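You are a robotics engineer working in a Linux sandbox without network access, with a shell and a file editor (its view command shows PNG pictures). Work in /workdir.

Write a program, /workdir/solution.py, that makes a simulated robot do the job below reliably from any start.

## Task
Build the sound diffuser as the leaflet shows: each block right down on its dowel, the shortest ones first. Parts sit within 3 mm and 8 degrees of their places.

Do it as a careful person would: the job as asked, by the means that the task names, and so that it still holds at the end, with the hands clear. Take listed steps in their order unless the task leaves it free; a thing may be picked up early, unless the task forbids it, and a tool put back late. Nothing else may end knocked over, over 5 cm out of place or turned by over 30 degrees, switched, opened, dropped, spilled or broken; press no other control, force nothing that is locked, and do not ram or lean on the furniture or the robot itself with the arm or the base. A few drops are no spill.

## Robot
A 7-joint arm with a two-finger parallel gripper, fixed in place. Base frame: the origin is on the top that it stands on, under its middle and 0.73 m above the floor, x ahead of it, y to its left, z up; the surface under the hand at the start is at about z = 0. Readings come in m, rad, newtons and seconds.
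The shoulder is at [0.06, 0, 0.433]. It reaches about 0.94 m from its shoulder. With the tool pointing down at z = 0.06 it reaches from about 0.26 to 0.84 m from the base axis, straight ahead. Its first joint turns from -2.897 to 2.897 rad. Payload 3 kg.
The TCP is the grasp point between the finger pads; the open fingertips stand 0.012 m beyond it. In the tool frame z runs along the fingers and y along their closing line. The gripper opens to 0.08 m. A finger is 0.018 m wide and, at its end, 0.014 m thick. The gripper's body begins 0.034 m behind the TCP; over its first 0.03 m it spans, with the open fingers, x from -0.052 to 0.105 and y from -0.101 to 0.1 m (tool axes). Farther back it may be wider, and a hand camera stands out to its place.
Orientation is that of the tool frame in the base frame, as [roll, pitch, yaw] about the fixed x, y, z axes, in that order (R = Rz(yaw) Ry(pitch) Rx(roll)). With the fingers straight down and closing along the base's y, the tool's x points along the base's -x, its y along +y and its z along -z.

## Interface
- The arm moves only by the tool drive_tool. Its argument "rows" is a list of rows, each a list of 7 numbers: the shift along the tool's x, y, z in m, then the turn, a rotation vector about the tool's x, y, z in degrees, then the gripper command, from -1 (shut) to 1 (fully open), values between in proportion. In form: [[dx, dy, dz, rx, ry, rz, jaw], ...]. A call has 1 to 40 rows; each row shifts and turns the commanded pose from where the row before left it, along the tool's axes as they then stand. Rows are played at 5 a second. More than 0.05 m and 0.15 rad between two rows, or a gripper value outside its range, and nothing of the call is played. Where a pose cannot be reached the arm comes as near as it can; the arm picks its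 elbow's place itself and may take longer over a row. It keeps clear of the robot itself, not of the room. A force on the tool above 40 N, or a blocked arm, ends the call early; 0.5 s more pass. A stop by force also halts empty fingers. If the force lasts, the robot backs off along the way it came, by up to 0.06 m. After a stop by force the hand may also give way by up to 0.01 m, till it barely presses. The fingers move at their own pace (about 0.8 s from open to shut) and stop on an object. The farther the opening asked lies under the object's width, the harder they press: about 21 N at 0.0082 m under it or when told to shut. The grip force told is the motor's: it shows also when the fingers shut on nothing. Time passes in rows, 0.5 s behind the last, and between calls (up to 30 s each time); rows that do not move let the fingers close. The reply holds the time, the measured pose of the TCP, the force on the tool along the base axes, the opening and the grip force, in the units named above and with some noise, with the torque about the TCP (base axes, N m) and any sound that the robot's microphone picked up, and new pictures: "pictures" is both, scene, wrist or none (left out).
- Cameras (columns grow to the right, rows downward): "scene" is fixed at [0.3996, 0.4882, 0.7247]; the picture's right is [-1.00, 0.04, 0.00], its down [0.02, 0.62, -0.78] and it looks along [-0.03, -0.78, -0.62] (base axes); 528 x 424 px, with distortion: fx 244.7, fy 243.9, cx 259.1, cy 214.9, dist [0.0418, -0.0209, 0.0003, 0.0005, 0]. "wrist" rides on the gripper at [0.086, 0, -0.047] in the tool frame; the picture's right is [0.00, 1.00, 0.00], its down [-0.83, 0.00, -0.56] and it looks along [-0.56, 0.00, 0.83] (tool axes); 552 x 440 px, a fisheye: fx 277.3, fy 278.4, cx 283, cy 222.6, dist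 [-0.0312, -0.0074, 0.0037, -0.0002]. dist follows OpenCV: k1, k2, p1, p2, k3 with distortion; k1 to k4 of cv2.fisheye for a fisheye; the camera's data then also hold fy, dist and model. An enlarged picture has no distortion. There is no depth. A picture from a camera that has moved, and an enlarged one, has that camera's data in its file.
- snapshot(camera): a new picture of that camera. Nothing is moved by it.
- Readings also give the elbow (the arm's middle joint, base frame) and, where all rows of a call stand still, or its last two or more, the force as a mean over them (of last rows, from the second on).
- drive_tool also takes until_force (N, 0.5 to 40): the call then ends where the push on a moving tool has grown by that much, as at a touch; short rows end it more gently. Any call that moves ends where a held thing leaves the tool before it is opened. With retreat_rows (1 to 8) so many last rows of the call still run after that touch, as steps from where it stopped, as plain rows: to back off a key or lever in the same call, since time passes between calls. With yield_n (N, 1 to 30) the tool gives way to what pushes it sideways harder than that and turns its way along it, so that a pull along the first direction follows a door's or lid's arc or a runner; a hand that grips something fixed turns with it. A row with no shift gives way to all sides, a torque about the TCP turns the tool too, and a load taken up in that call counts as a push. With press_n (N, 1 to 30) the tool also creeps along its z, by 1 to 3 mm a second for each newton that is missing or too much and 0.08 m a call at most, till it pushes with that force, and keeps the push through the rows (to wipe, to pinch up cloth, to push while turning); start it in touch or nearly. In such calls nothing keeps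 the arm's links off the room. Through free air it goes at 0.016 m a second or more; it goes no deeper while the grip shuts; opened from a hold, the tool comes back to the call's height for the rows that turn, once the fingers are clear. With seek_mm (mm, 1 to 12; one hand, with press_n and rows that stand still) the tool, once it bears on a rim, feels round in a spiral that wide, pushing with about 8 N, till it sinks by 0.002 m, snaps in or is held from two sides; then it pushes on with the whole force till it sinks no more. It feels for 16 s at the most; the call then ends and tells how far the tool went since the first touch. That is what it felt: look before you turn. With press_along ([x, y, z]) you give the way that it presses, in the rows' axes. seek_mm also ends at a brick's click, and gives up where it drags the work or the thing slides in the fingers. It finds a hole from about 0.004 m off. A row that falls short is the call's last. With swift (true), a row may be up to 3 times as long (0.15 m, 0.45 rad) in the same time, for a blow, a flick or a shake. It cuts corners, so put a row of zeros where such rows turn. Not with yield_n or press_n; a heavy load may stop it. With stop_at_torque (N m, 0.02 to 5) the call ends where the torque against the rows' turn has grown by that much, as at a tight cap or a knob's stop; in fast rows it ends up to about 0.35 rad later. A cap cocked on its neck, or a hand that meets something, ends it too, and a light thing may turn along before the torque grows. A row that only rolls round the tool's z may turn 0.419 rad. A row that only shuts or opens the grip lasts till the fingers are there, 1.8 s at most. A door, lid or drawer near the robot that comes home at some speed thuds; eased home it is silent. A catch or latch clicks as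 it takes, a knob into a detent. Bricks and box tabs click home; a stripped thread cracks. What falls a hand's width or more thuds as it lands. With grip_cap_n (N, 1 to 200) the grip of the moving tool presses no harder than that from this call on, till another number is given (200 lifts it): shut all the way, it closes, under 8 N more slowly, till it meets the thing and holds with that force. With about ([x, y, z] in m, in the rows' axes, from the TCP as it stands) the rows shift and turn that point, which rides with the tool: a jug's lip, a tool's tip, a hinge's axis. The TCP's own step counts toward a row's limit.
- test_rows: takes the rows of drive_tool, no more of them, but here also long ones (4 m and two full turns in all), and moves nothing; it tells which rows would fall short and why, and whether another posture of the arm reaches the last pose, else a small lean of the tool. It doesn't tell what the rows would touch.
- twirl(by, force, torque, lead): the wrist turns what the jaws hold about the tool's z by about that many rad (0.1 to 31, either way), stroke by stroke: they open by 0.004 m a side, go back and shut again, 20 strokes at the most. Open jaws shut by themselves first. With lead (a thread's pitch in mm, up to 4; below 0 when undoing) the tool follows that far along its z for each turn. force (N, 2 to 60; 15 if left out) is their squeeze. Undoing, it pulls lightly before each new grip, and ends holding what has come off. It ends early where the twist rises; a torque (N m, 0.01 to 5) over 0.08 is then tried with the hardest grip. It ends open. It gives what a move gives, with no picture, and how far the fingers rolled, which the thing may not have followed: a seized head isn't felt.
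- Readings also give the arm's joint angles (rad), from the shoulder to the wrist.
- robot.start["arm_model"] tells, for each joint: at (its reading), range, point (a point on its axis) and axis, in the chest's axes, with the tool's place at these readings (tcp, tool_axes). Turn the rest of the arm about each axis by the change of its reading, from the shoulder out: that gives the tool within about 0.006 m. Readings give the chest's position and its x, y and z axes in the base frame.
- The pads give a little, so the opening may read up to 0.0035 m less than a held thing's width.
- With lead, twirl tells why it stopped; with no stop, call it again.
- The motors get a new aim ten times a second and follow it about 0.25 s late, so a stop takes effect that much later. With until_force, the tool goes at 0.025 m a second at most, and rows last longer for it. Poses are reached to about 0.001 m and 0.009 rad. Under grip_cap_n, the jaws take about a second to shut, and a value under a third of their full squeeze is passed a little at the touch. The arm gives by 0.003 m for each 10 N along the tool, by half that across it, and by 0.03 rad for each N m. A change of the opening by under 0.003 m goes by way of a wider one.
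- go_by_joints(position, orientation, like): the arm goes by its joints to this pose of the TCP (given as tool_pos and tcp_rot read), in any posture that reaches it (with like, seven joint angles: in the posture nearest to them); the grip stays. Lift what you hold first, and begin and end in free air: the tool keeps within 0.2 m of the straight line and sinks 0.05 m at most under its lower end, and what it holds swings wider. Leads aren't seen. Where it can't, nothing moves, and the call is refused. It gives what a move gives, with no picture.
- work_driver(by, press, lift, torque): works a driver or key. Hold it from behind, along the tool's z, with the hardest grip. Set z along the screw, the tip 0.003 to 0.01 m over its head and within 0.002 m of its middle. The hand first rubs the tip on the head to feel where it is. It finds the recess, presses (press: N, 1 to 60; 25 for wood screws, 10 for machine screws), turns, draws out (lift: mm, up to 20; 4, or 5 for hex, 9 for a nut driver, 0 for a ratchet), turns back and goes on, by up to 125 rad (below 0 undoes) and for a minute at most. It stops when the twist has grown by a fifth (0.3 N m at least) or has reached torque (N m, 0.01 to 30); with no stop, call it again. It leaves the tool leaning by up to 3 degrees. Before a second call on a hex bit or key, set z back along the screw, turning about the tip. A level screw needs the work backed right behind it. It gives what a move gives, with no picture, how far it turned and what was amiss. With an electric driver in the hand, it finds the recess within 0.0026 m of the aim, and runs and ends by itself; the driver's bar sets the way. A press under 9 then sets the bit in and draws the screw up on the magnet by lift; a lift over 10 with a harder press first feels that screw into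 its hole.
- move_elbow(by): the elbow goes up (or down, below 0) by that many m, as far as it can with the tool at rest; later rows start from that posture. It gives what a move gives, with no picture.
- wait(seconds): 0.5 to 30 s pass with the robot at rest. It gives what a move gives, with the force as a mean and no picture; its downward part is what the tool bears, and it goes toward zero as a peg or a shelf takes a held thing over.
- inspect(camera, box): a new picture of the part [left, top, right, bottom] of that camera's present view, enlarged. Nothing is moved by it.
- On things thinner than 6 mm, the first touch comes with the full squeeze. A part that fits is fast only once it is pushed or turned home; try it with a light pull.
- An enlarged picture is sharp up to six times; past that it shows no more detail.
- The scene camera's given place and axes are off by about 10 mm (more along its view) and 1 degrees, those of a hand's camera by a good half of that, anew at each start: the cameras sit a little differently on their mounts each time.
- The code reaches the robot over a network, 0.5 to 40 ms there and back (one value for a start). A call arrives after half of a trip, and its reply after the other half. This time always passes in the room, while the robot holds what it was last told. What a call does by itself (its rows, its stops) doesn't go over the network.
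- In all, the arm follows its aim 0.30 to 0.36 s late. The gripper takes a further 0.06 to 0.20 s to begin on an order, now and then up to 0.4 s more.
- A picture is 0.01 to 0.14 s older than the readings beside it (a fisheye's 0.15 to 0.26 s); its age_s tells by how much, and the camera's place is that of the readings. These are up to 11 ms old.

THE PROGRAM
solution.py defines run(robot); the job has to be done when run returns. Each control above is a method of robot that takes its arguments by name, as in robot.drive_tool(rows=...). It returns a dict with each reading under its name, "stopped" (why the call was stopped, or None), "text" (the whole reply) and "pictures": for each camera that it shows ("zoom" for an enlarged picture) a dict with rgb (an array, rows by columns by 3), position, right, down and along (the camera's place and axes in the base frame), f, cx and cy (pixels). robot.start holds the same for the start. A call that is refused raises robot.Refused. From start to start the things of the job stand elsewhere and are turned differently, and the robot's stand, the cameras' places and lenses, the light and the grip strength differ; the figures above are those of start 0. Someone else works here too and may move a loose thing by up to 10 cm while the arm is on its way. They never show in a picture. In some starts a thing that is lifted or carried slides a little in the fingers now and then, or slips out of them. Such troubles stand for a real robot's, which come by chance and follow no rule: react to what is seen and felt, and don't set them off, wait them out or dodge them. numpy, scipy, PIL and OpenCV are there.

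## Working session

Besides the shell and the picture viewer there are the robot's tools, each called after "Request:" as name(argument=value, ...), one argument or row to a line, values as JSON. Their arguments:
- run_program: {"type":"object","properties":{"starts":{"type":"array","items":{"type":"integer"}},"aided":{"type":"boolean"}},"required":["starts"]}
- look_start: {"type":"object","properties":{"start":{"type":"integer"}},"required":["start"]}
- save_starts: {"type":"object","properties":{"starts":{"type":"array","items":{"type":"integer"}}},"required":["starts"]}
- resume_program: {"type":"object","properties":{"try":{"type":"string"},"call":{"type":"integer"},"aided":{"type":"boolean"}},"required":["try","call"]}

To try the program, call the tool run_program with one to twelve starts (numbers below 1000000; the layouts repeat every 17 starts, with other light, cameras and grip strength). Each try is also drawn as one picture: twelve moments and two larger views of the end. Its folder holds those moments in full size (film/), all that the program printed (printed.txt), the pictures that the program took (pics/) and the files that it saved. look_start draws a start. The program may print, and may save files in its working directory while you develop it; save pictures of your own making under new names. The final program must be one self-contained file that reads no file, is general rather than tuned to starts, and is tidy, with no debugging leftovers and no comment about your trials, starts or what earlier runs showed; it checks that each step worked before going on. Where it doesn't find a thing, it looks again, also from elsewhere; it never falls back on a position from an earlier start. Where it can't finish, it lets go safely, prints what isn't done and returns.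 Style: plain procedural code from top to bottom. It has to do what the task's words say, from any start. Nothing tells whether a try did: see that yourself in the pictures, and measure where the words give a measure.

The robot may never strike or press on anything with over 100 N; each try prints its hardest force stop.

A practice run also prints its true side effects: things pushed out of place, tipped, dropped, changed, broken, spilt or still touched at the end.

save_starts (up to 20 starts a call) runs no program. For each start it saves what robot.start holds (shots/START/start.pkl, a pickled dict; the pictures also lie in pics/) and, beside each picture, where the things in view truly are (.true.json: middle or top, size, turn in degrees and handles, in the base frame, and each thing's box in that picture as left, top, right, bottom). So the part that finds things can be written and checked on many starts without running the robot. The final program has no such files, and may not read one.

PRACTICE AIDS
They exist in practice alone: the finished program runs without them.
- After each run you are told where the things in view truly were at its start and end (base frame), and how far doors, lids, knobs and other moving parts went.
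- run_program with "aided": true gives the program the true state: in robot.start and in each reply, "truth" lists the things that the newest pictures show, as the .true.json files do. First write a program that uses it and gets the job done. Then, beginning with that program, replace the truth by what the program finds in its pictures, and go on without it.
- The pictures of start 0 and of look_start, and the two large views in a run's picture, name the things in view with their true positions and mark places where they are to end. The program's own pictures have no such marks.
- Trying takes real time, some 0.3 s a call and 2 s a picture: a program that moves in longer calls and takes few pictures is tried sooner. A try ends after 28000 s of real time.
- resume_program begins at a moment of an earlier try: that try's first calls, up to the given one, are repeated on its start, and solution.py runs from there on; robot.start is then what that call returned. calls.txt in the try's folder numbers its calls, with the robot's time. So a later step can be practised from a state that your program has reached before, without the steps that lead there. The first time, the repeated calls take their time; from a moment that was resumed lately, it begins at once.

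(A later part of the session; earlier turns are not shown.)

```bash
cd /workdir && cat src/p1.py src/p2.py
```

```text
"""Builds the sound diffuser: reads the leaflet, then sets each block on its dowel, shortest first."""
from functools import lru_cache

import cv2
import numpy as np
from scipy.sparse import csr_matrix
from scipy.sparse.csgraph import dijkstra
from scipy.spatial.distance import cdist
from scipy.spatial.transform import Rotation

# The kit, in metres.
HEIGHT = {"cream": 0.030, "teal": 0.055, "orange": 0.080, "brown": 0.105}
SIDE = 0.038
BEVEL = 0.00025
PITCH = 0.040
PLATE_SIDE = 0.168
PLATE_THICK = 0.018
DOWEL_HEIGHT = 0.015
DOWEL_WIDTH = 0.008
DOT_RADIUS = 0.0135
BOARD = np.array([0.800, 0.205, 0.009])
STOP_TOP = 0.021
MAP_SIDE = 0.105
MAP_HEIGHT = 0.062
LEAFLET_LEAN = 0.273

# How many steps may go by without one more block being set.
PATIENCE = 20

X, Y, Z = np.eye(3)

# What is known during a run: the latest readings, the things and their poses, the pattern and what is built of it.
S = {}


class Trouble(Exception):
    """A step did not work out as planned."""


class Refusal(Trouble):
    """The robot would not make a move."""


# ---------------------------------------------------------------- geometry

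def turn(vector):
    return Rotation.from_rotvec(vector).as_matrix()


def turn_between(start, end):
    """Rotation vector, in base axes, that takes one orientation to the other."""
    return Rotation.from_matrix(end @ np.swapaxes(start, -1, -2)).as_rotvec()


def unit(vector):
    return vector / (np.linalg.norm(vector, axis=-1, keepdims=True) + 1e-12)


def box(low, high):
    """A box as five rows: its middle, its three axes and its half sizes."""
    low, high = np.array(low, float), np.array(high, float)
    return np.vstack([(low + high) / 2, np.eye(3), np.abs(high - low) / 2])


def placed(boxes, p, R):
    """Boxes given in a body's frame, at one pose or at a stack of poses of that body."""
    boxes = np.asarray(boxes)
    rows = boxes[:, :4] @ np.swapaxes(R, -1, -2)[..., None, :, :]
    rows[..., 0, :] += np.asarray(p)[..., None, :]
    return np.concatenate([rows, np.broadcast_to(boxes[:, 4:], rows[..., :1, :].shape)], -2)


def grown(boxes, by):
    boxes = np.array(boxes)
    boxes[..., 4, :] += by
    return boxes


def hand_boxes(width):
    """Fingers, body, cable box, camera and last link, in the tool frame."""
    half = width / 2
    parts = [box([-0.009, s * half, -0.010], [0.009, s * (half + 0.015), 0.012]) for s in (1, -1)]
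    parts += [box([-0.011, s * half, -0.036], [0.011, s * (half + 0.027), -0.010]) for s in (1, -1)]
    return np.array(parts + [
        box([-0.024, -0.102, -0.075], [0.024, 0.102, -0.034]),
        box([-0.032, -0.102, -0.125], [0.032, 0.102, -0.060]),
        box([-0.053, -0.018, -0.090], [-0.024, 0.018, -0.047]),
        box([0.072, -0.020, -0.092], [0.110, 0.020, -0.046]),
        box([0.024, -0.020, -0.102], [0.085, 0.020, -0.068]),
        box([-0.050, -0.050, -0.275], [0.050, 0.050, -0.100])])


CAMERA_IN_HAND = np.array([0.086, 0, -0.047])

# The robot's own stand, foot and column, and a wide berth round the pole on the stand's back corner.
STAND = np.array([
    box([-0.215, -0.130, 0.070], [0.145, 0.217, 0.100]),
    box([-0.100, -0.095, 0.100], [0.135, 0.095, 0.240]),
    box([-0.010, -0.070, 0.240], [0.130, 0.070, 0.500])])
POLE = box([-0.233, 0.110, 0.100], [-0.123, 0.220, 0.900])


def body_boxes(kind):
    """A block about its middle, hole towards -z; the plate about the middle of its top."""
    if kind == "plate":
        half = PLATE_SIDE / 2
        return box([-half, -half, -PLATE_THICK], [half, half, 0])[None]
    if kind == "leaflet":
        return box([-0.335, -0.067, -0.003], [0.089, 0.245, 0])[None]
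    half = np.array([SIDE, SIDE, HEIGHT[kind]]) / 2
    return box(-half, half)[None]


def solid(thing):
    return placed(body_boxes(thing["kind"]), thing["p"], thing["R"])


def apart_from(thing):
    return [other for other in S["things"] if other is not thing]


def is_known(thing):
    return len(apart_from(thing)) < len(S["things"])


def loose_blocks():
    return [thing for thing in S["things"] if thing["kind"] in HEIGHT and "cell" not in thing]


def cell_place(cell):
    """Middle of a cell in the frame of the plate, with rows and columns as on the leaflet."""
    return np.array([cell[1] - 1.5, 1.5 - cell[0], 0]) * PITCH


def crosses(eye, points, boxes):
    """Whether the line of sight to each point passes through one of the boxes."""
    if len(boxes) == 0:
        return np.zeros(points.shape[:-1], bool)
    axes, half = boxes[:, 1:4], boxes[:, 4]
    start = np.einsum("bij,bj->bi", axes, eye - boxes[:, 0])
    way = np.einsum("bij,...j->...bi", axes, points - eye) + 1e-12
    first, second = (-half - start) / way, (half - start) / way
    enter, leave = np.minimum(first, second).max(-1), np.maximum(first, second).min(-1)
    return ((enter < leave) & (leave > 0) & (enter < 1)).any(-1)


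# ---------------------------------------------------------------- the hand camera

def tool_pose(reading=None):
    reading = reading or S["reading"]
    return np.array(reading["tool_pos"]), Rotation.from_euler("xyz", reading["tcp_rot"]).as_matrix()


def learn_camera(start):
    """Where the camera is said to sit in the tool frame."""
    picture, (p, R) = start["pictures"]["wrist"], tool_pose(start)
    axes = Rotation.from_matrix([picture["right"], picture["down"], picture["along"]]).as_matrix()
    S["camera"] = (np.array(picture["position"]) - p) @ R, axes @ R


def make_view(picture, reading):
    rgb, (p, R) = np.asarray(picture["rgb"], np.float32), tool_pose(reading)
    return {"rgb": rgb, "light": (rgb / 255) ** 2.2, "smooth": cv2.GaussianBlur(rgb, (0, 0), 0.7),
            "place": p + R @ S["camera"][0], "axes": S["camera"][1] @ R.T, "dist": picture["dist"],
            "focal": np.array([picture["f"], picture["fy"]]), "middle": np.array([picture["cx"], picture["cy"]]),
            "hand": placed(hand_boxes(reading["gripper_width"])[:5], p, R)}


def camera_pose(view):
    """The camera's place and axes, corrected for how it really sits on its mount."""
    return view["place"] + S["mount"][:3] @ view["axes"], turn(-S["mount"][3:]) @ view["axes"]


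def project(view, points):
    eye, axes = camera_pose(view)
    local = (points - eye) @ axes.T
    radius = np.hypot(local[..., 0], local[..., 1]) + 1e-12
    angle = np.arctan2(radius, local[..., 2])
    bent = angle * np.polyval([*view["dist"][::-1], 1], np.minimum(angle, 1.5) ** 2)
    return local[..., :2] * (bent / radius)[..., None] * view["focal"] + view["middle"]


def in_picture(view, pixels):
    size = np.array(view["rgb"].shape[1::-1])
    return ((pixels > 6) & (pixels < size - 7)).all(-1) & (np.linalg.norm(pixels / size - 0.5, axis=-1) < 0.56)


def sample(image, pixels):
    """Values of an image between its pixels; pixels has two leading axes."""
    return cv2.remap(image, pixels.astype(np.float32), None, cv2.INTER_LINEAR, borderMode=cv2.BORDER_REPLICATE)


def shades(view, things, skip=None):
    """Everything that can hide a point in this view."""
    others = [grown(solid(thing), 0.0012) for thing in things if thing is not skip]
    hand = grown(view["hand"], -0.001 if skip and "in hand" in skip else 0.003)
    return np.concatenate([hand, grown(STAND[:2], 0.004), *others])


# ---------------------------------------------------------------- fitting things to their edges

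def outline(thing, eye):
    """A thing's edge points in base axes, about its origin; for the plate also the sides of its free dowels."""
    edges = edge_points(thing["kind"], S.get("dot")) @ thing["R"].T
    if thing["kind"] != "plate":
        return edges
    up, sides = thing["R"][:, 2], []
    for cell in np.ndindex(4, 4):
        if cell != S["dot"] and cell not in S["built"]:
            foot = thing["R"] @ cell_place(cell)
            aside = unit(np.cross(up, eye - thing["p"] - foot)) * DOWEL_WIDTH / 2
            sides += [[foot + sign * aside + up * height, up, up, up] for sign in (1, -1) for height in (0.004, 0.008)]
    return np.concatenate([edges, np.reshape(sides, (-1, 4, 3))])


@lru_cache
def edge_points(kind, dot):
    """Points on a thing's edges: place, direction, and the normals of the two faces that meet there."""
    middle, half = body_boxes(kind)[0, [0, 4]]
    rows = []
    if kind == "leaflet":
        middle, half = np.zeros(3), np.array([MAP_SIDE, MAP_SIDE, 0]) / 2
    if kind in HEIGHT:
        half = half - BEVEL
    for along in range(3):
        first, second = np.eye(3)[[(along + 1) % 3, (along + 2) % 3]]
        count = int(half[along] / 0.003)
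        for a, b in ((1, 1), (1, -1), (-1, 1), (-1, -1)):
            for step in (np.arange(count) - (count - 1) / 2) * 0.0055:
                point = middle + half * (a * first + b * second) + step * np.eye(3)[along]
                rows.append([point, np.eye(3)[along], a * first, b * second])
    if kind == "plate":
        for angle in np.linspace(0, 2 * np.pi, 32, endpoint=False):
            out = turn(Z * angle)
            rows.append([cell_place(dot) + DOT_RADIUS * out[:, 0], out[:, 1], Z, Z])
    return np.array(rows)


def match_edges(view, thing, things, reach):
    """For each edge point in sight: its place, the pixels it moves per metre, its miss in pixels, a weight.

    With a long reach only a block's silhouette counts, where its colour ends."""
    eye, _ = camera_pose(view)
    edges = outline(thing, eye)
    points = edges[:, 0] + thing["p"]
    facing = np.einsum("nij,nj->ni", edges[:, 2:], unit(eye - points))
    pixels = project(view, points)
    by_colour = reach >= 8 and thing["kind"] in HEIGHT
    keep = (facing.max(1) > 0.12) & in_picture(view, pixels) & (facing.min(1) < (0.05 if by_colour else 2))
    if keep.sum() >= 4:
        keep[keep] = ~crosses(eye, points[keep], shades(view, things, thing))
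    if keep.sum() < 4:
        return np.zeros((0, 8))
    points, pixels, edges, facing = points[keep], pixels[keep], edges[keep], facing[keep]
    slopes = (project(view, points[:, None] + np.eye(3) * 1e-5) - pixels[:, None]) / 1e-5
    along = unit(np.einsum("ni,nij->nj", edges[:, 1], slopes))
    across = along[:, ::-1] * [1, -1]
    across *= np.sign(((pixels - project(view, thing["p"])) * across).sum(1, keepdims=True))
    pace = 1.0 if by_colour else 0.5
    steps = np.arange(-reach - 3 * pace, reach + 3.1 * pace, pace)
    line = pixels[:, None] + steps[:, None] * across[:, None]
    image = colour_shares(view)[thing["kind"]] if by_colour else view["light"]
    profile = sum(sample(image, line + side * along[:, None]) for side in (-1.5, -0.5, 0.5, 1.5)) / 4
    if by_colour:
        change, level = (profile[:, :-3] - profile[:, 3:]).clip(0), 2.0
    else:
        change = np.linalg.norm(profile[:, 3:] - profile[:, :-3], axis=-1)
        level = 0.012 + (profile[:, 3:] + profile[:, :-3]).mean(-1)[:, 1:-1]
    steps = (steps[3:] + steps[:-3])[1:-1] / 2
    before, here, after = change[:, :-2], change[:, 1:-1], change[:, 2:]
    merit = here / level * (here >= before) * (here > after) * np.exp(-0.7 * (steps / reach) ** 2)
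    best = np.arange(len(points)), merit.argmax(1)
    bend = np.minimum(before[best] + after[best] - 2 * here[best], -1e-6)
    miss = steps[best[1]] + pace * np.clip(0.5 * (before[best] - after[best]) / bend, -0.5, 0.5)
    weight = np.clip(merit[best] / 0.25, 0, 1) ** 2 * (0.3 + 0.7 * (np.abs(facing).min(1) > 0.12))
    return np.column_stack([points, np.einsum("nij,nj->ni", slopes, across), miss, weight])


def built_on(plate):
    """The built blocks, where they would be with the plate in a given pose."""
    return [{"kind": kind, "p": plate["p"] + plate["R"] @ (cell_place(cell) + Z * HEIGHT[kind] / 2), "R": plate["R"]}
            for cell, kind in S["built"].items()]


def match_work(view, plate, things, reach):
    """Like match_edges, for the plate and the blocks built on it as one body."""
    parts = [plate, *built_on(plate)]
    things = [thing for thing in things if thing["kind"] != "plate" and "cell" not in thing] + parts
    return np.concatenate([match_edges(view, part, things, reach) for part in parts])


def match_dot(view, plate, things, reach):
    """Like match_edges, for the middle of the plate's white dot, which is found from far off."""
    middle = plate["p"] + plate["R"] @ cell_place(S["dot"])
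    steps = np.arange(-45, 46) * 0.001
    points = middle + np.dstack([*np.meshgrid(steps, steps), np.zeros((91, 91))])
    pixels = project(view, points)
    rim = points[30:61:5, 30:61:5]
    if not in_picture(view, pixels[45, 45]) or crosses(camera_pose(view)[0], rim, shades(view, things, plate)).any():
        return np.zeros((0, 8))
    disc = np.hypot(*np.meshgrid(steps[25:66], steps[25:66])) < DOT_RADIUS
    likeness = cv2.matchTemplate(sample(view["rgb"], pixels).min(-1), np.float32(disc), cv2.TM_CCOEFF_NORMED)
    _, best, _, (column, row) = cv2.minMaxLoc(likeness)
    here = project(view, middle)
    slopes = (project(view, middle + np.eye(3) * 1e-5) - here).T / 1e-5
    return np.column_stack([[middle] * 2, slopes, pixels[row + 20, column + 20] - here, [3.0 * (best > 0.75)] * 2])


# The ways in which a thing may be shifted and turned by a fit, each scaled by how far it is likely to be off.
FREE = np.diag([0.01, 0.01, 0.01, 0.3, 0.3, 0.3])
FLAT = FREE[[0, 1, 5]]


def fit(views, movers, things, reaches=(4, 3, 2, 2), ways=FLAT, calibrate=False, match=match_edges):
    """Shifts the movers, and with calibrate also the camera on its mount, till edges and pictures agree."""
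    starts = 6 + len(ways) * np.arange(len(movers) + 1)
    spread = np.array([0.005] * 3 + [0.01] * 3)
    for reach in reaches:
        slopes, misses, weights, owners = [], [], [], []
        for view in views:
            eye, axes = camera_pose(view)
            for index, thing in enumerate(movers):
                found = match(view, thing, things, reach)
                points, slope = found[:, :3], found[:, 3:6]
                rows = np.zeros((len(found), starts[-1]))
                twist = np.hstack([slope, np.cross(points - thing["p"], slope)])
                rows[:, starts[index]:starts[index + 1]] = twist @ ways.T
                if calibrate:
                    rows[:, :6] = -np.hstack([slope @ axes.T, np.cross(points - eye, slope) @ axes.T]) * spread
                slopes.append(rows)
                misses.append(found[:, 6])
                weights.append(found[:, 7])
                owners.append(np.full(len(found), index))
        slopes, misses, weights, owners = (np.concatenate(part) for part in (slopes, misses, weights, owners))
        change, pull = np.zeros(starts[-1]), np.zeros(starts[-1])
        pull[:6] = -S["mount"] / spread * calibrate
        for scale in np.geomspace(reach, max(reach / 5, 0.4), 6):
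            trust = weights / (1 + ((misses - slopes @ change) / scale) ** 2) ** 2
            normal = slopes.T @ (slopes * trust[:, None]) + np.eye(starts[-1])
            change = np.linalg.solve(normal, slopes.T @ (trust * misses) + pull)
        S["mount"] = S["mount"] + change[:6] * spread
        for index, thing in enumerate(movers):
            twist = change[starts[index]:starts[index + 1]] @ ways
            thing["p"], thing["R"] = thing["p"] + twist[:3], turn(twist[3:]) @ thing["R"]
            mine = owners == index
            close = np.abs(misses - slopes @ change)[mine] < 0.8
            thing["seen"] = int(mine.sum())
            thing["agrees"] = float((close * np.sqrt(weights[mine])).sum() / max(mine.sum(), 1))
```

```bash
cd /workdir && cat src/p3.py src/p4.py
```

```text
# ---------------------------------------------------------------- finding things

# Colours as warmth, tint and brightness against the grey of the robot's stand: mean and spread, lit and shaded.
COLOUR_AXES = np.array([[0.45, 0.44, -0.89], [0.89, -1.34, 0.45], [0.33, 0.33, 0.33]], np.float32)
COLOURS = {
    "cream": [(0.19, -0.023, 0.92, 0.045, 0.010, 0.17), (0.34, -0.010, 0.04, 0.055, 0.011, 0.26),
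              (0.47, -0.033, -0.55, 0.084, 0.033, 0.21)],
    "teal": [(-0.17, -0.496, -0.09, 0.097, 0.095, 0.54), (0.05, -0.422, -0.97, 0.187, 0.078, 0.33)],
    "orange": [(1.00, 0.104, 0.21, 0.098, 0.068, 0.36), (1.28, 0.137, -0.70, 0.127, 0.067, 0.41),
               (0.62, 0.168, 0.59, 0.132, 0.031, 0.20), (0.90, 0.220, -0.62, 0.126, 0.043, 0.27)],
    "brown": [(0.34, 0.163, -0.45, 0.077, 0.024, 0.28), (0.53, 0.167, -1.21, 0.136, 0.049, 0.24),
              (0.12, 0.106, 0.11, 0.050, 0.020, 0.25)],
    "dark": [(0.10, 0.031, -0.85, 0.074, 0.020, 0.22), (0.27, 0.038, -1.51, 0.111, 0.037, 0.24),
             (0.05, 0.010, -0.52, 0.032, 0.018, 0.21)],
    "pale": [(0.06, -0.039, 0.60, 0.028, 0.024, 0.21), (0.17, 0.000, -0.23, 0.035, 0.014, 0.23),
             (0.30, -0.003, -0.79, 0.058, 0.020, 0.21)],
    "wood": [(0.51, 0.066, 0.14, 0.075, 0.023, 0.40), (0.77, 0.063, -0.72, 0.084, 0.029, 0.29)]}
STEP = 0.002
CORNER = np.array([-0.45, -0.75])
GRID = CORNER + STEP * np.dstack(np.meshgrid(np.arange(650), np.arange(750)))


def tones(rgb):
    return np.log(rgb + 6) @ COLOUR_AXES.T


def measure_grey(views):
    """Takes the colour of the robot's own stand as the reference for the light and the camera."""
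    x, y = np.meshgrid(np.linspace(-0.03, 0.12, 12), [-0.11, 0.11, 0.13, 0.15, 0.17])
    points = np.stack([x, y, np.full_like(x, 0.1)], -1)
    found = []
    for view in views:
        pixels = project(view, points)
        keep = in_picture(view, pixels) & ~crosses(camera_pose(view)[0], points, STAND[1:])
        found.append(tones(sample(view["rgb"], pixels))[keep])
    S["grey"] = np.median(np.concatenate(found), 0)


def overexposed(rows):
    """What some entries of the colour table turn into where they are too bright for the camera."""
    found = []
    for row in rows:
        rgb = np.exp(np.linalg.solve(COLOUR_AXES, S["grey"] + row[:3])) - 6
        for peak in (270, 285, 305, 330, 360):
            if rgb.max() * np.exp(1.5 * row[5]) > peak:
                found.append((*(tones(np.minimum(rgb * peak / rgb.max(), 255)) - S["grey"]), *row[3:]))
    return found


def resemblance(tone, rows):
    """How well pixels, given as three planes of tones, agree with some entries of the colour table."""
    distances = [sum(np.square((tone[i] - row[i]) / row[3 + i]) for i in range(3)) for row in rows]
    return sum((6 / (6 + distance)) ** 5 for distance in distances)


def colour_shares(view):
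    """For each colour, a picture of how likely each pixel shows it; an overexposed pixel may stand for several."""
    if "shares" not in view:
        tone, clipped = np.array(cv2.split(tones(view["smooth"]) - S["grey"])), view["smooth"].max(-1) > 252
        shares = np.array([resemblance(tone, rows) for rows in COLOURS.values()])
        total = shares.sum(0)
        for share, rows in zip(shares, COLOURS.values()):
            share[clipped] = np.minimum(share[clipped] + resemblance(tone[:, clipped], overexposed(rows)), 0.3)
        total[clipped] = shares[:, clipped].max(0)
        view["shares"] = dict(zip(COLOURS, shares / (total + 0.002)))
    return view["shares"]


def hidden_pixels(view, boxes, above):
    """The pixels that are covered by what those boxes have above a given height."""
    mask = np.zeros(view["rgb"].shape[:2], np.float32)
    eye, axes = camera_pose(view)
    cube = np.stack(np.meshgrid(*[np.linspace(-1, 1, 5)] * 3), -1).reshape(-1, 3)
    for part in boxes:
        points = part[0] + (cube * part[4]) @ part[1:4]
        if points[:, 2].max() > above + 0.006:
            points[:, 2] = np.maximum(points[:, 2], above)
            points = points[unit(points - eye) @ axes[2] > 0.1]
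            if len(points):
                cv2.fillConvexPoly(mask, cv2.convexHull(np.int32(np.round(project(view, points)))), 1)
    return mask


def plan_view(views, z, names, things=()):
    """The level plane at height z, seen from above: colour shares, and edges as strength and doubled angle."""
    total = np.full(GRID.shape[:2], 0.15, np.float32)
    maps = {name: np.zeros(total.shape, np.complex64 if name == "edge" else np.float32) for name in names}
    points = np.insert(GRID[2::5, 2::5], 2, z, -1)
    for view in views:
        pixels = project(view, points)
        weight = in_picture(view, pixels) * np.clip(unit(camera_pose(view)[0] - points)[..., 2] * 2.5 - 1.1, 0, 1)
        if not weight.any():
            continue
        left, top, wide, high = cv2.boundingRect(np.uint8(weight > 0))
        pixels, weight = (cv2.resize(np.float32(part[top:top + high, left:left + wide]), None, fx=5, fy=5)
                          for part in (pixels, weight))
        window = np.s_[5 * top:5 * (top + high), 5 * left:5 * (left + wide)]
        weight *= 1 - sample(hidden_pixels(view, shades(view, things), z), pixels)
        total[window] += weight
        for name in names:
            if name == "edge":
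                level = cv2.log(sample(view["smooth"], pixels) + 12)
                slope = cv2.Sobel(level, cv2.CV_32F, 1, 0) + 1j * cv2.Sobel(level, cv2.CV_32F, 0, 1)
                edge = sum(slope[..., channel] ** 2 for channel in range(3))
                maps[name][window] += weight * edge / (np.abs(edge) + 0.25)
            else:
                maps[name][window] += weight * sample(colour_shares(view)[name], pixels)
    return {name: values / total for name, values in maps.items()}


def read(values, spots, offsets, yaw=0.0):
    """Mean of a plan view over some turned offsets round each spot."""
    places = spots[:, None] + np.reshape(offsets, (-1, 2)) @ turn(Z * yaw)[:2, :2].T
    index = np.clip(np.rint((places - CORNER) / STEP).astype(int), 0, np.array(values.shape[::-1]) - 1)
    return values[index[..., 1], index[..., 0]].mean(1)


def lattice(xs, ys):
    return np.dstack(np.meshgrid(xs, ys)).reshape(-1, 2)


def rim_strength(edges, spots, half, yaw):
    """How well the four sides of a rectangle round each spot lie on edges."""
    along = np.linspace(-0.8, 0.8, 7)
    sides = [sign * (read(edges, spots, lattice(*line) * half, yaw) * np.exp(-2j * yaw)).real
             for end in (-1, 1) for sign, line in ((1, ([end], along)), (-1, (along, [end])))]
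    return np.sqrt(np.clip(sides, 0, 1) + 0.02).mean(0) ** 2


def peaks(spots, yaws, scores, count, apart):
    """The best spots that lie well apart, each with its best turn and its score."""
    best = scores.max(0, initial=0)
    found = []
    while len(found) < count and best.max(initial=0) > 0:
        index = best.argmax()
        found.append((spots[index], yaws[scores[:, index].argmax()], best[index]))
        best[np.linalg.norm(spots - spots[index], axis=1) < apart] = 0
    return found


def colour_match(views, thing, things):
    """Share of a block's visible surface that has its colour, and how many points of it were in sight."""
    half = body_boxes(thing["kind"])[0, 4]
    face = lattice([-0.7, 0, 0.7], [-0.7, 0, 0.7])
    local = np.concatenate([np.insert(face, axis, end, 1) for axis in range(3) for end in (-1, 1)])
    points = thing["p"] + (local * half) @ thing["R"].T
    normals = np.trunc(local) @ thing["R"].T
    found = [np.zeros(0)]
    for view in views:
        eye, _ = camera_pose(view)
        pixels = project(view, points)
        keep = in_picture(view, pixels) & ((unit(eye - points) * normals).sum(1) > 0.3)
        keep &= ~crosses(eye, points, shades(view, things, thing))
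        found.append(sample(colour_shares(view)[thing["kind"]], pixels[None])[0, keep])
    found = np.concatenate(found)
    return found.sum() / max(len(found), 1), len(found)


def read_map(views, leaflet):
    """The colour that the leaflet's map gives each cell, and the cell with the white dot."""
    patch = np.insert(lattice([-0.003, 0, 0.003], [-0.003, 0, 0.003]), 2, 0, 1)
    pattern, warmth = {}, {}
    for cell in np.ndindex(4, 4):
        points = leaflet["p"] + (cell_place(cell) * MAP_SIDE / 4.1 / PITCH + patch) @ leaflet["R"].T
        votes, warm = dict.fromkeys([*HEIGHT, "pale"], 0.0), []
        for view in views:
            eye, pixels = camera_pose(view)[0], project(view, points)
            clear = in_picture(view, pixels).all() and not crosses(eye, points, shades(view, [])).any()
            if clear and unit(eye - points[0]) @ leaflet["R"][:, 2] > 0.4:
                warm.append(tones(sample(view["rgb"], pixels[None]))[..., 0].mean())
                for name in votes:
                    votes[name] += sample(colour_shares(view)[name], pixels[None]).mean()
        votes["cream"] += votes.pop("pale")
        pattern[cell] = max(votes, key=votes.get)
        if votes[pattern[cell]] <= 0.25 * len(warm):
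            return None, None
        if pattern[cell] == "cream":
            warmth[cell] = np.median(warm)
    dot = min(warmth, key=warmth.get, default=None)
    return {cell: kind for cell, kind in pattern.items() if cell != dot}, dot


def find_leaflet(views):
    """The leaflet, by its square map of coloured cells on white paper."""
    lean = turn(X * (np.pi / 2 - LEAFLET_LEAN))
    steps = np.array([-1.5, -0.5, 0.5, 1.5]) * MAP_SIDE / 4
    maps = [plan_view(views, MAP_HEIGHT + step * lean[2, 1], ["teal", "orange", "brown", "pale"]) for step in steps]
    vivid = [plan["teal"] + plan["orange"] + plan["brown"] for plan in maps]
    least = np.min([cv2.blur(sum(plan[name] for plan in maps), (41, 41)) for name in ("teal", "orange", "brown")], 0)
    spots = GRID[::2, ::2][((cv2.blur(vivid[1], (25, 25)) > 0.15) & (least > 0.1))[::2, ::2]]
    yaws = np.radians(np.arange(0, 360, 5))
    scores = np.zeros((len(yaws), len(spots)))
    for index, yaw in enumerate(yaws):
        for back, plan, colour in zip(steps * lean[1, 1], maps, vivid):
            paper = np.minimum(*(read(plan["pale"], spots, [side, back], yaw) for side in (-0.066, 0.066)))
            scores[index] += read(colour, spots, lattice(steps, [back]), yaw) * (0.1 + paper)
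    found = [{"kind": "leaflet", "p": np.r_[spot, MAP_HEIGHT], "R": turn(Z * yaw) @ lean}
             for spot, yaw, _ in peaks(spots, yaws, scores, 8, 0.015)]
    fit(views, found, [], (6, 5, 4, 3))
    for leaflet in sorted(found, key=lambda leaflet: -leaflet["agrees"]):
        pattern, dot = read_map(views, leaflet)
        if leaflet["agrees"] > 0.35 and dot and set(pattern.values()) == set(HEIGHT):
            return leaflet, pattern, dot
    raise Trouble("the leaflet's map was not found")


def find_plate(views, level, built):
    """The plate at a given level: a dark square with dowels, a white dot and the blocks built on it so far.

    Returns it with the cell that holds the dot."""
    top = level + PLATE_THICK
    plan = plan_view(views, top, ["pale", "dark"])
    tips = plan_view(views, top + DOWEL_HEIGHT * 0.7, ["wood"])["wood"] + plan["pale"]
    tips -= cv2.blur(tips, (20, 20))
    tops = {kind: plan_view(views, top + HEIGHT[kind], [kind])[kind] for kind in set(built.values())}
    corners = lattice([-0.014, 0.014], [-0.014, 0.014])
    border = lattice(*[np.linspace(-1, 1, 7)] * 2)
    border = border[np.abs(border).max(1) == 1] * (PLATE_SIDE / 2 + 0.007)
    spots = GRID[::2, ::2][cv2.blur(plan["dark"], (80, 80))[::2, ::2] > (0.05 if built else 0.2)]
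    yaws = np.radians(np.arange(0, 360 if built else 90, 3))
    scores = np.zeros((len(yaws), len(spots)))
    for index, yaw in enumerate(yaws):
        scores[index] = -6 * read(plan["dark"], spots, border, yaw)
        for cell in np.ndindex(4, 4):
            place = cell_place(cell)[:2]
            if cell in built:
                scores[index] += 2 * read(tops[built[cell]], spots, place + corners, yaw)
            else:
                scores[index] += read(plan["dark"], spots, place + corners, yaw) + read(tips, spots, place, yaw)
    for spot, yaw, _ in peaks(spots, yaws, scores, 1, 0.1):
        disc = lattice([-0.006, 0.006], [-0.006, 0.006])
        white = {cell: read(plan["pale"], spot[None], cell_place(cell)[:2] + disc, yaw)[0] for cell in np.ndindex(4, 4)}
        return {"kind": "plate", "p": np.r_[spot, top], "R": turn(Z * yaw)}, max(white, key=white.get)
    raise Trouble("the plate was not found")


def align_plate(plate, dot):
    """Turns the plate's frame by right angles till the dot, seen in the given cell, is in the leaflet's."""
    for quarter in range(4):
        spin = turn(Z * quarter * np.pi / 2)
        if np.allclose(spin @ cell_place(S["dot"]), cell_place(dot)):
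            plate["R"] = plate["R"] @ spin
            return
    raise Trouble("the plate's dot is not where the leaflet has it")


def heading(R):
    return np.arctan2(R[1, 0], R[0, 0])


def find_jig(views, plate):
    """The board under the plate, which runs along one of the plate's sides: x along it, y away from the robot."""
    wood = plan_view(views, BOARD[2], ["wood"])["wood"]
    ends = lattice([-0.14, -0.12, 0.12, 0.14], [-0.06, 0, 0.06])
    yaws = heading(plate["R"]) + np.array([0, np.pi / 2])
    yaw = max(yaws, key=lambda yaw: read(wood, plate["p"][None, :2], ends, yaw)[0])
    return np.r_[plate["p"][:2], 0], turn(Z * (yaw + np.pi * (turn(Z * yaw)[:, 1] @ plate["p"] < 0)))


def off_board(spots):
    """How far each spot is outside the board; below zero on it."""
    p, R = S["jig"]
    return (np.abs((spots[..., :2] - p[:2]) @ R[:2, :2]) - BOARD[:2] / 2).max(-1)


def find_desk(views):
    """The desk's near and far corner in the jig's frame, from the first long edges round the board."""
    p, R = S["jig"]
    edges = cv2.blur((plan_view(views, 0, ["edge"], S["things"])["edge"] * np.exp(-2j * heading(R))).real, (3, 3))
    corners = np.zeros((2, 2))
    for end, axis in np.ndindex(2, 2):
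        steps = (2 * end - 1) * (BOARD[axis] / 2 + np.arange(0.03, 0.4, STEP))
        line = np.insert(np.linspace(*[(-0.3, 0.1), (-0.55, 0.55)][axis], 60)[:, None], axis, 0, 1)
        strength = read((edges * (1 - 2 * axis)).clip(0), p[:2] + np.outer(steps, R[:2, axis]), line, heading(R))
        if strength.max() < 0.1:
            raise Trouble("the desk's edges were not found")
        corners[end, axis] = steps[np.argmax(strength > 0.6 * strength.max())]
    return corners


def block_guesses(views, kind, things):
    """Likely poses of standing blocks of one colour, from their top faces."""
    half, high, yaws = SIDE / 2, HEIGHT[kind], np.radians(np.arange(0, 90, 6))
    guesses = []
    for level in (BOARD[2], 0):
        plan = plan_view(views, level + high, [kind, "edge"], things)
        spots = GRID[cv2.blur(plan[kind], (13, 13)) > 0.45]
        spots = spots[off_board(spots) < 0.005 if level else off_board(spots) > -0.005]
< truncated lines 291-380 >
...guesses = [{"kind": kind, "p": p, "R": np.roll(R, shift, 1), "hole unseen": True} for shift in range(3)]
            for guess in guesses:
                fit(views, [guess], things, (10, 8, 5, 3, 2, 2), FREE)
            guess = max(guesses, key=lambda guess: guess["agrees"])
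            guess = levelled(guess, (0, BOARD[2], S["plate"]["p"][2])) or guess
            fit(views, [guess], things, (3, 2))
            if is_block(views, guess, things, enough):
                things.append(guess)


def find_hole(views, block):
    """Turns a block's frame so that its hole is towards -z, if either of its ends is in sight."""
    ring = np.array([turn(Z * angle)[:, 0] for angle in np.arange(12) * np.pi / 6])
    local = np.array([ring * 0.0022, ring * 0.009])
    shade = {}
    for end in (-1, 1):
        points = block["p"] + (local + Z * end * HEIGHT[block["kind"]] / 2) @ block["R"].T
        for view in views:
            eye, pixels = camera_pose(view)[0], project(view, points)
            facing = end * block["R"][:, 2] @ unit(eye - points[0, 0])
            clear = in_picture(view, pixels).all() and not crosses(eye, points, shades(view, S["things"], block)).any()
            if clear and facing > 0.45:
                middle, face = np.percentile(sample(view["smooth"], pixels).mean(-1), 35, 1)
                shade.setdefault(end, []).append(middle / face)
    if shade:
        end = min(shade, key=lambda end: np.median(shade[end]))
        if np.median(shade[end]) > 0.82:
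            end = -max(shade, key=lambda end: np.median(shade[end]))
        block["R"] = block["R"] @ turn(X * np.pi * (end > 0))
        block.pop("hole unseen", None)


# ---------------------------------------------------------------- the arm's kinematics and its clearance

def learn_arm(start):
    model, chest = start["arm_model"], np.array(start["chest position"])
    S["arm"] = {"at": np.array(model["at"]), "range": np.array(model["range"]),
                "points": np.array(model["point"]) + chest, "axes": unit(np.array(model["axis"])),
                "p": np.array(model["tcp"]) + chest, "R": Rotation.from_matrix(model["tool_axes"]).as_matrix().T}
    S["pivot"] = S["arm"]["points"][0] * [1, 1, 0]


def forward(q):
    """For rows of joint angles: the tool's place and axes, and each joint's point and axis."""
    arm = S["arm"]
    R, shift, points, axes = np.tile(np.eye(3), (len(q), 1, 1)), np.zeros((len(q), 3)), [], []
    for point, axis, angle in zip(arm["points"], arm["axes"], (q - arm["at"]).T[..., None, None]):
        points.append(R @ point + shift)
        axes.append(R @ axis)
        cross = np.cross(np.eye(3), axis)
        R = R @ (np.eye(3) + np.sin(angle) * cross + (1 - np.cos(angle)) * (cross @ cross))
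        shift = points[-1] - R @ point
    return R @ arm["p"] + shift, R @ arm["R"], np.stack(points, 1), np.stack(axes, 1)


def inverse(p, R, seeds, rounds=40):
    """Joint angles near the seeds for rows of tool poses, kept off the joints' ends, and which rows were reached."""
    low, high = S["arm"]["range"].T + [[0.03], [-0.03]]
    q, reached = np.clip(seeds, low, high), np.zeros(len(seeds), bool)
    for _ in range(rounds):
        rest = np.flatnonzero(~reached)
        if len(rest) == 0:
            break
        place, axes, points, spins = forward(q[rest])
        miss = np.hstack([p[rest] - place, 0.3 * turn_between(axes, R[rest])])
        reached[rest] = np.linalg.norm(miss, axis=1) < 2e-4
        slopes = np.concatenate([np.cross(spins, place[:, None] - points), 0.3 * spins], 2)
        for _ in range(2):
            damped = slopes.swapaxes(1, 2) @ slopes + 2e-4 * np.eye(6)
            step = (slopes @ np.linalg.solve(damped, miss[..., None]))[..., 0]
            slopes[((q[rest] <= low) & (step < 0)) | ((q[rest] >= high) & (step > 0))] = 0
        q[rest] = np.clip(q[rest] + step / np.maximum(np.abs(step).max(1, keepdims=True) / 0.4, 1), low, high)
    return q, reached


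def bearing(p):
    return np.arctan2(p[..., 1], p[..., 0] - S["pivot"][0])


def distance_out(p):
    return np.linalg.norm((p - S["pivot"])[..., :2], axis=-1)


def plain_posture(p, R):
    """Rough joint angles for rows of tool poses, with the elbow up and the whole arm in one upright plane."""
    q = np.tile([0, -0.1, 0, 2.7, 0, 0.6, 0], (len(p), 1))
    q[:, 0] = bearing(p)
    middle = S["arm"]["range"][6].mean()
    q[:, 6] = (q[:, 0] - np.arctan2(-R[:, 0, 1], R[:, 1, 1]) - middle + np.pi) % (2 * np.pi) - np.pi + middle
    return q


def gaps(first, second):
    """For pairs of boxes, the widest gap along any axis that could part them; below zero where they overlap."""
    a, b = first[:, 4], second[:, 4]
    apart = np.einsum("nij,nj->ni", first[:, 1:4], second[:, 0] - first[:, 0])
    cosine = first[:, 1:4] @ second[:, 1:4].swapaxes(1, 2)
    size = np.abs(cosine)
    by_first = np.abs(apart) - a - np.einsum("nij,nj->ni", size, b)
    by_second = np.abs(np.einsum("nij,ni->nj", cosine, apart)) - b - np.einsum("nij,ni->nj", size, a)
    i, k = [1, 2, 0], [2, 0, 1]
    by_edges = (np.abs(apart[:, k, None] * cosine[:, i] - apart[:, i, None] * cosine[:, k])
                - a[:, i, None] * size[:, k] - a[:, k, None] * size[:, i]
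                - b[:, None, i] * size[:, :, k] - b[:, None, k] * size[:, :, i])
    by_edges /= np.sqrt(np.maximum(1 - size ** 2, 1e-3))
    return np.maximum(np.maximum(by_first, by_second).max(1), np.where(size < 0.9995, by_edges, -1).max((1, 2)))


def point_gaps(points, boxes):
    """Distance from each point to each box."""
    local = points @ boxes[:, 1:4].reshape(-1, 3).T - np.einsum("bij,bj->bi", boxes[:, 1:4], boxes[:, 0]).ravel()
    beyond = np.maximum(np.abs(local) - boxes[:, 4].ravel(), 0).reshape(*points.shape[:-1], len(boxes), 3)
    return np.sqrt(np.einsum("...i,...i", beyond, beyond))


def clearance(parts, p, R, world, enough=0.03):
    """For rows of poses of a body made of boxes, its least gap to the boxes of the world."""
    moving = placed(parts, p, R)
    pose, part, other = np.nonzero(
        point_gaps(moving[:, :, 0], world) < (np.linalg.norm(parts[:, 4], axis=1) + enough)[:, None])
    least = np.full(len(p), enough)
    np.minimum.at(least, pose, gaps(moving[pose, part], world[other]))
    return least


def arm_clearance(q, world):
    """For rows of joint angles, the least gap of the elbow, forearm and wrist, taken as balls."""
    _, _, points, axes = forward(q)
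    elbow, wrist, flange, side = points[:, 3], points[:, 4], points[:, 6], axes[:, 5]
    balls = [elbow + (wrist - elbow) * share for share in (0, 0.3, 0.55, 0.8, 1)] + [flange]
    balls += [wrist + (elbow - wrist) * share + side * 0.075 * sign for share in (0, 0.2) for sign in (1, -1)]
    spaces = point_gaps(np.stack(balls, 1), world) - 0.06
    own = (world[:, None, 0] == STAND[1:, 0]).all(-1).any(-1)
    return np.minimum(spaces[:, :, ~own].min((1, 2)), spaces[:, 3:6, own].min((1, 2), initial=1))


def room():
    """The robot's stand, the desk, the jig, and walls for whatever stands behind the desk and at its ends."""
    inner, outer = PLATE_SIDE / 2 + 0.001, PLATE_SIDE / 2 + 0.012
    stops = [box(np.multiply(signs, low), np.multiply(signs, [outer, outer, STOP_TOP]))
             for signs in ([1, 1, 1], [1, -1, 1], [-1, 1, 1], [-1, -1, 1])
             for low in ([inner, 0.05, 0], [0.05, inner, 0])]
    (left, _), (right, back) = S["desk"]
    walls = [box([-2, back, 0], [2, 2, 2]), box([-2, -2, 0], [left, 2, 2]), box([right, -2, 0], [2, 2, 2])]
    level = [box([-2, -2, -0.2], [2, 2, 0]), box(BOARD * [-0.5, -0.5, 0], BOARD * [0.5, 0.5, 1])]
    return np.concatenate([STAND, [POLE], placed([*level, *stops, *walls], *S["jig"])])


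def from_desk_edge(spots):
    p, R = S["jig"]
    local = (spots[..., :2] - p[:2]) @ R[:2, :2]
    return np.minimum(local - S["desk"][0], S["desk"][1] - local).min(-1)


def bulk(thing):
    """A thing as an obstacle: the plate with its dowels, the leaflet with the prop behind it."""
    parts = body_boxes(thing["kind"])
    if thing["kind"] == "plate":
        reach = np.array([DOWEL_WIDTH / 2, DOWEL_WIDTH / 2, 0])
        parts = [*parts, *(box(cell_place(cell) - reach, cell_place(cell) + reach + Z * DOWEL_HEIGHT)
                           for cell in S["pattern"] if cell not in S["built"])]
    if thing["kind"] == "leaflet":
        parts = grown(parts, [0, 0, 0.06])
        parts[:, 0, 2] -= 0.06
    return placed(parts, thing["p"], thing["R"])


def obstacles(*skip):
    """Everything to keep clear of, which includes the ground round a place where things are in doubt."""
    parts = [room(), *(bulk(thing) for thing in S["things"] if not any(thing is other for other in skip))]
    if S["doubt"] is not None:
        parts.append(placed(box([-0.19, -0.19, 0], [0.19, 0.19, 0.125])[None], S["doubt"] * [1, 1, 0], S["jig"][1]))
    return np.concatenate(parts)


def load_boxes():
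    """The hand and what it holds, in the tool frame."""
    parts = hand_boxes(S["reading"]["gripper_width"])
    held = S["held"]
    return np.concatenate([parts, placed(body_boxes(held["kind"]), *held["in hand"])]) if held else parts


# ---------------------------------------------------------------- routes through free air

JOINT_REACH = np.array([0.35, 0.35, 0.25, 0.35, 0.15, 0.2, 0.1])


def leaning(bearings, leans, spins):
    """Tool axes that point down and lean back towards the robot; with no spin, the camera is on the robot's side."""
    angles = np.stack(np.broadcast_arrays(bearings, np.pi + leans, spins), -1)
    return Rotation.from_euler("ZYZ", angles).as_matrix()


def around(bearings, radii, heights):
    return S["pivot"] + np.stack(np.broadcast_arrays(radii * np.cos(bearings), radii * np.sin(bearings), heights), -1)


def posture_clearance(q, world):
    """Least gap of arm, hand and load; none where the plate would be carried aslant."""
    p, R, _, _ = forward(q)
    least = np.minimum(clearance(load_boxes(), p, R, world), arm_clearance(q, world))
    if S["held"] and S["held"]["kind"] == "plate":
        least[(R @ S["held"]["in hand"][1])[:, 2, 2] < np.cos(0.12)] = -1
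    return least


def from_refused(q):
    """How far each of some postures is from each that the robot has refused, whichever way the arm faces."""
    return np.abs(q[:, None, 1:] - S["refused"][:, 1:]).max(-1)


def stepping_stones(ends, count, world, margin):
    """Random free postures, spread evenly over the ground between two given ones: plain, or part way to either end."""
    random = S["random"].uniform
    p, R, _, _ = forward(ends)
    which = np.arange(count) % 2
    turns = random(bearing(p).min() - 0.25, bearing(p).max() + 0.25, count)
    places = around(turns, random(0.19, distance_out(p).max() + 0.06, count),
                    p[:, 2].min() + random(0, 1, count) ** 1.5 * (max(p[:, 2].max(), 0.28) + 0.05 - p[:, 2].min()))
    spins = random(ends[:, 6].min() - 0.8, ends[:, 6].max() + 0.8, count)
    axes = leaning(turns, random(0, 0.55, count), spins)
    level = random(0, 1, count) < (1 if S["held"] and S["held"]["kind"] == "plate" else 0.3)
    axes[level] = (turn(np.outer(turns - bearing(p)[which] - spins + ends[which, 6], Z)) @ R[which])[level]
    near = np.arange(count) % 9 == 0
    places[near] = (p[which] + random([-0.05, -0.05, 0], [0.05, 0.05, 0.12], (count, 3)))[near]
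    axes[near] = (turn(random(-1, 1, (count, 3)) * [0.15, 0.15, 0.6]) @ R[which])[near]
    free = clearance(load_boxes(), places, axes, world, margin) >= margin
    seeds = plain_posture(places, axes)
    seeds[near] += ((ends[which] - seeds) * random(0.3, 1, (count, 1)))[near]
    q, reached = inverse(places[free], axes[free], seeds[free], 15)
    good = reached & (np.abs(q - seeds[free])[:, [2, 4]].sum(1) < 0.8)
    q, sectors = q[good], np.where(near, which - 99, turns // 0.15)[free][good]
    q = np.concatenate([ends, *(q[sectors == sector][:count // 150] for sector in np.unique(sectors))])
    return q[(posture_clearance(q, world) > margin) | (np.arange(len(q)) < 2)]


def peril(q):
    """For rows of postures, how bad a place it is to lose a load: high up, by the desk's edge or by the stand."""
    if not S["held"]:
        return np.zeros(len(q))
    p = forward(q)[0]
    from_stand = point_gaps(np.insert(p[:, :2], 2, STAND[0, 0, 2], 1), STAND[:1])[:, 0]
    return 6 * (p[:, 2] - 0.1).clip(0) + 20 * (0.18 - from_desk_edge(p)).clip(0) + 20 * (0.18 - from_stand).clip(0)


def route(start, goal, margin=0.012):
    """Postures that lead from one to the other in straight joint moves, clear of everything and safe for a load."""
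    world = obstacles(S["held"])
    nodes = np.array([start, goal])
    room_at = posture_clearance(nodes, world)
    berth = np.minimum(0.9 * from_refused(nodes).min(0), 0.2)

    def is_free(a, b, wanted=margin):
        count = 3 + int(np.abs(nodes[a] - nodes[b]) @ JOINT_REACH / 0.012)
        need = min(wanted, room_at[a] - 0.002, room_at[b] - 0.002)
        line = np.linspace(nodes[a], nodes[b], count)
        sag = forward(line)[0][:, 2]
        if sag.min() < min(sag[0], sag[-1]) - 0.04 or (from_refused(line) < berth).any():
            return False
        return all(posture_clearance(part, world).min() >= need for part in (line[1::3], line))

    def effort(a, b):
        return np.linalg.norm((nodes[a] - nodes[b]) * JOINT_REACH) * (1 + peril(np.linspace(*nodes[[a, b]], 9)).mean())

    if is_free(0, 1) and not (S["held"] and np.abs(start - goal) @ JOINT_REACH > 0.4):
        return [goal]
    for count in (4500 if S["held"] else 2000, 6000, 12000):
        nodes = stepping_stones(nodes[:2], count, world, margin)
        room_at = posture_clearance(nodes, world)
        length = cdist(nodes * JOINT_REACH, nodes * JOINT_REACH)
        toll = 1 + 0.004 / room_at.clip(0.005) + peril(nodes)
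        cost = (length + 3 * length ** 2 + 0.02) * (toll + toll[:, None])
        near = length <= np.sort(length)[:, min(40, len(nodes) - 1), None]
        near[:2] = length[:2] <= np.sort(length[:2])[:, min(120, len(nodes) - 1), None]
        cost[~(near | near.T)] = 0
        tried = set()
        for _ in range(250):
            before = dijkstra(csr_matrix(cost), indices=1, return_predecessors=True)[1]
            path = [0]
            while before[path[-1]] >= 0:
                path.append(before[path[-1]])
            if len(path) == 1:
                break
            for a, b in zip(path, path[1:]):
                if (a, b) not in tried and not is_free(a, b):
                    cost[a, b] = cost[b, a] = 0
                tried.add((a, b))
            if all(cost[a, b] for a, b in zip(path, path[1:])):
                kept = [0]
                for here, after in zip(path[1:], path[2:]):
                    saving = effort(kept[-1], here) + effort(here, after) - effort(kept[-1], after)
                    if saving < 0 or not is_free(kept[-1], after, 1.5 * margin):
                        kept.append(here)
                return [*nodes[kept[1:]], goal]
    return None
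```

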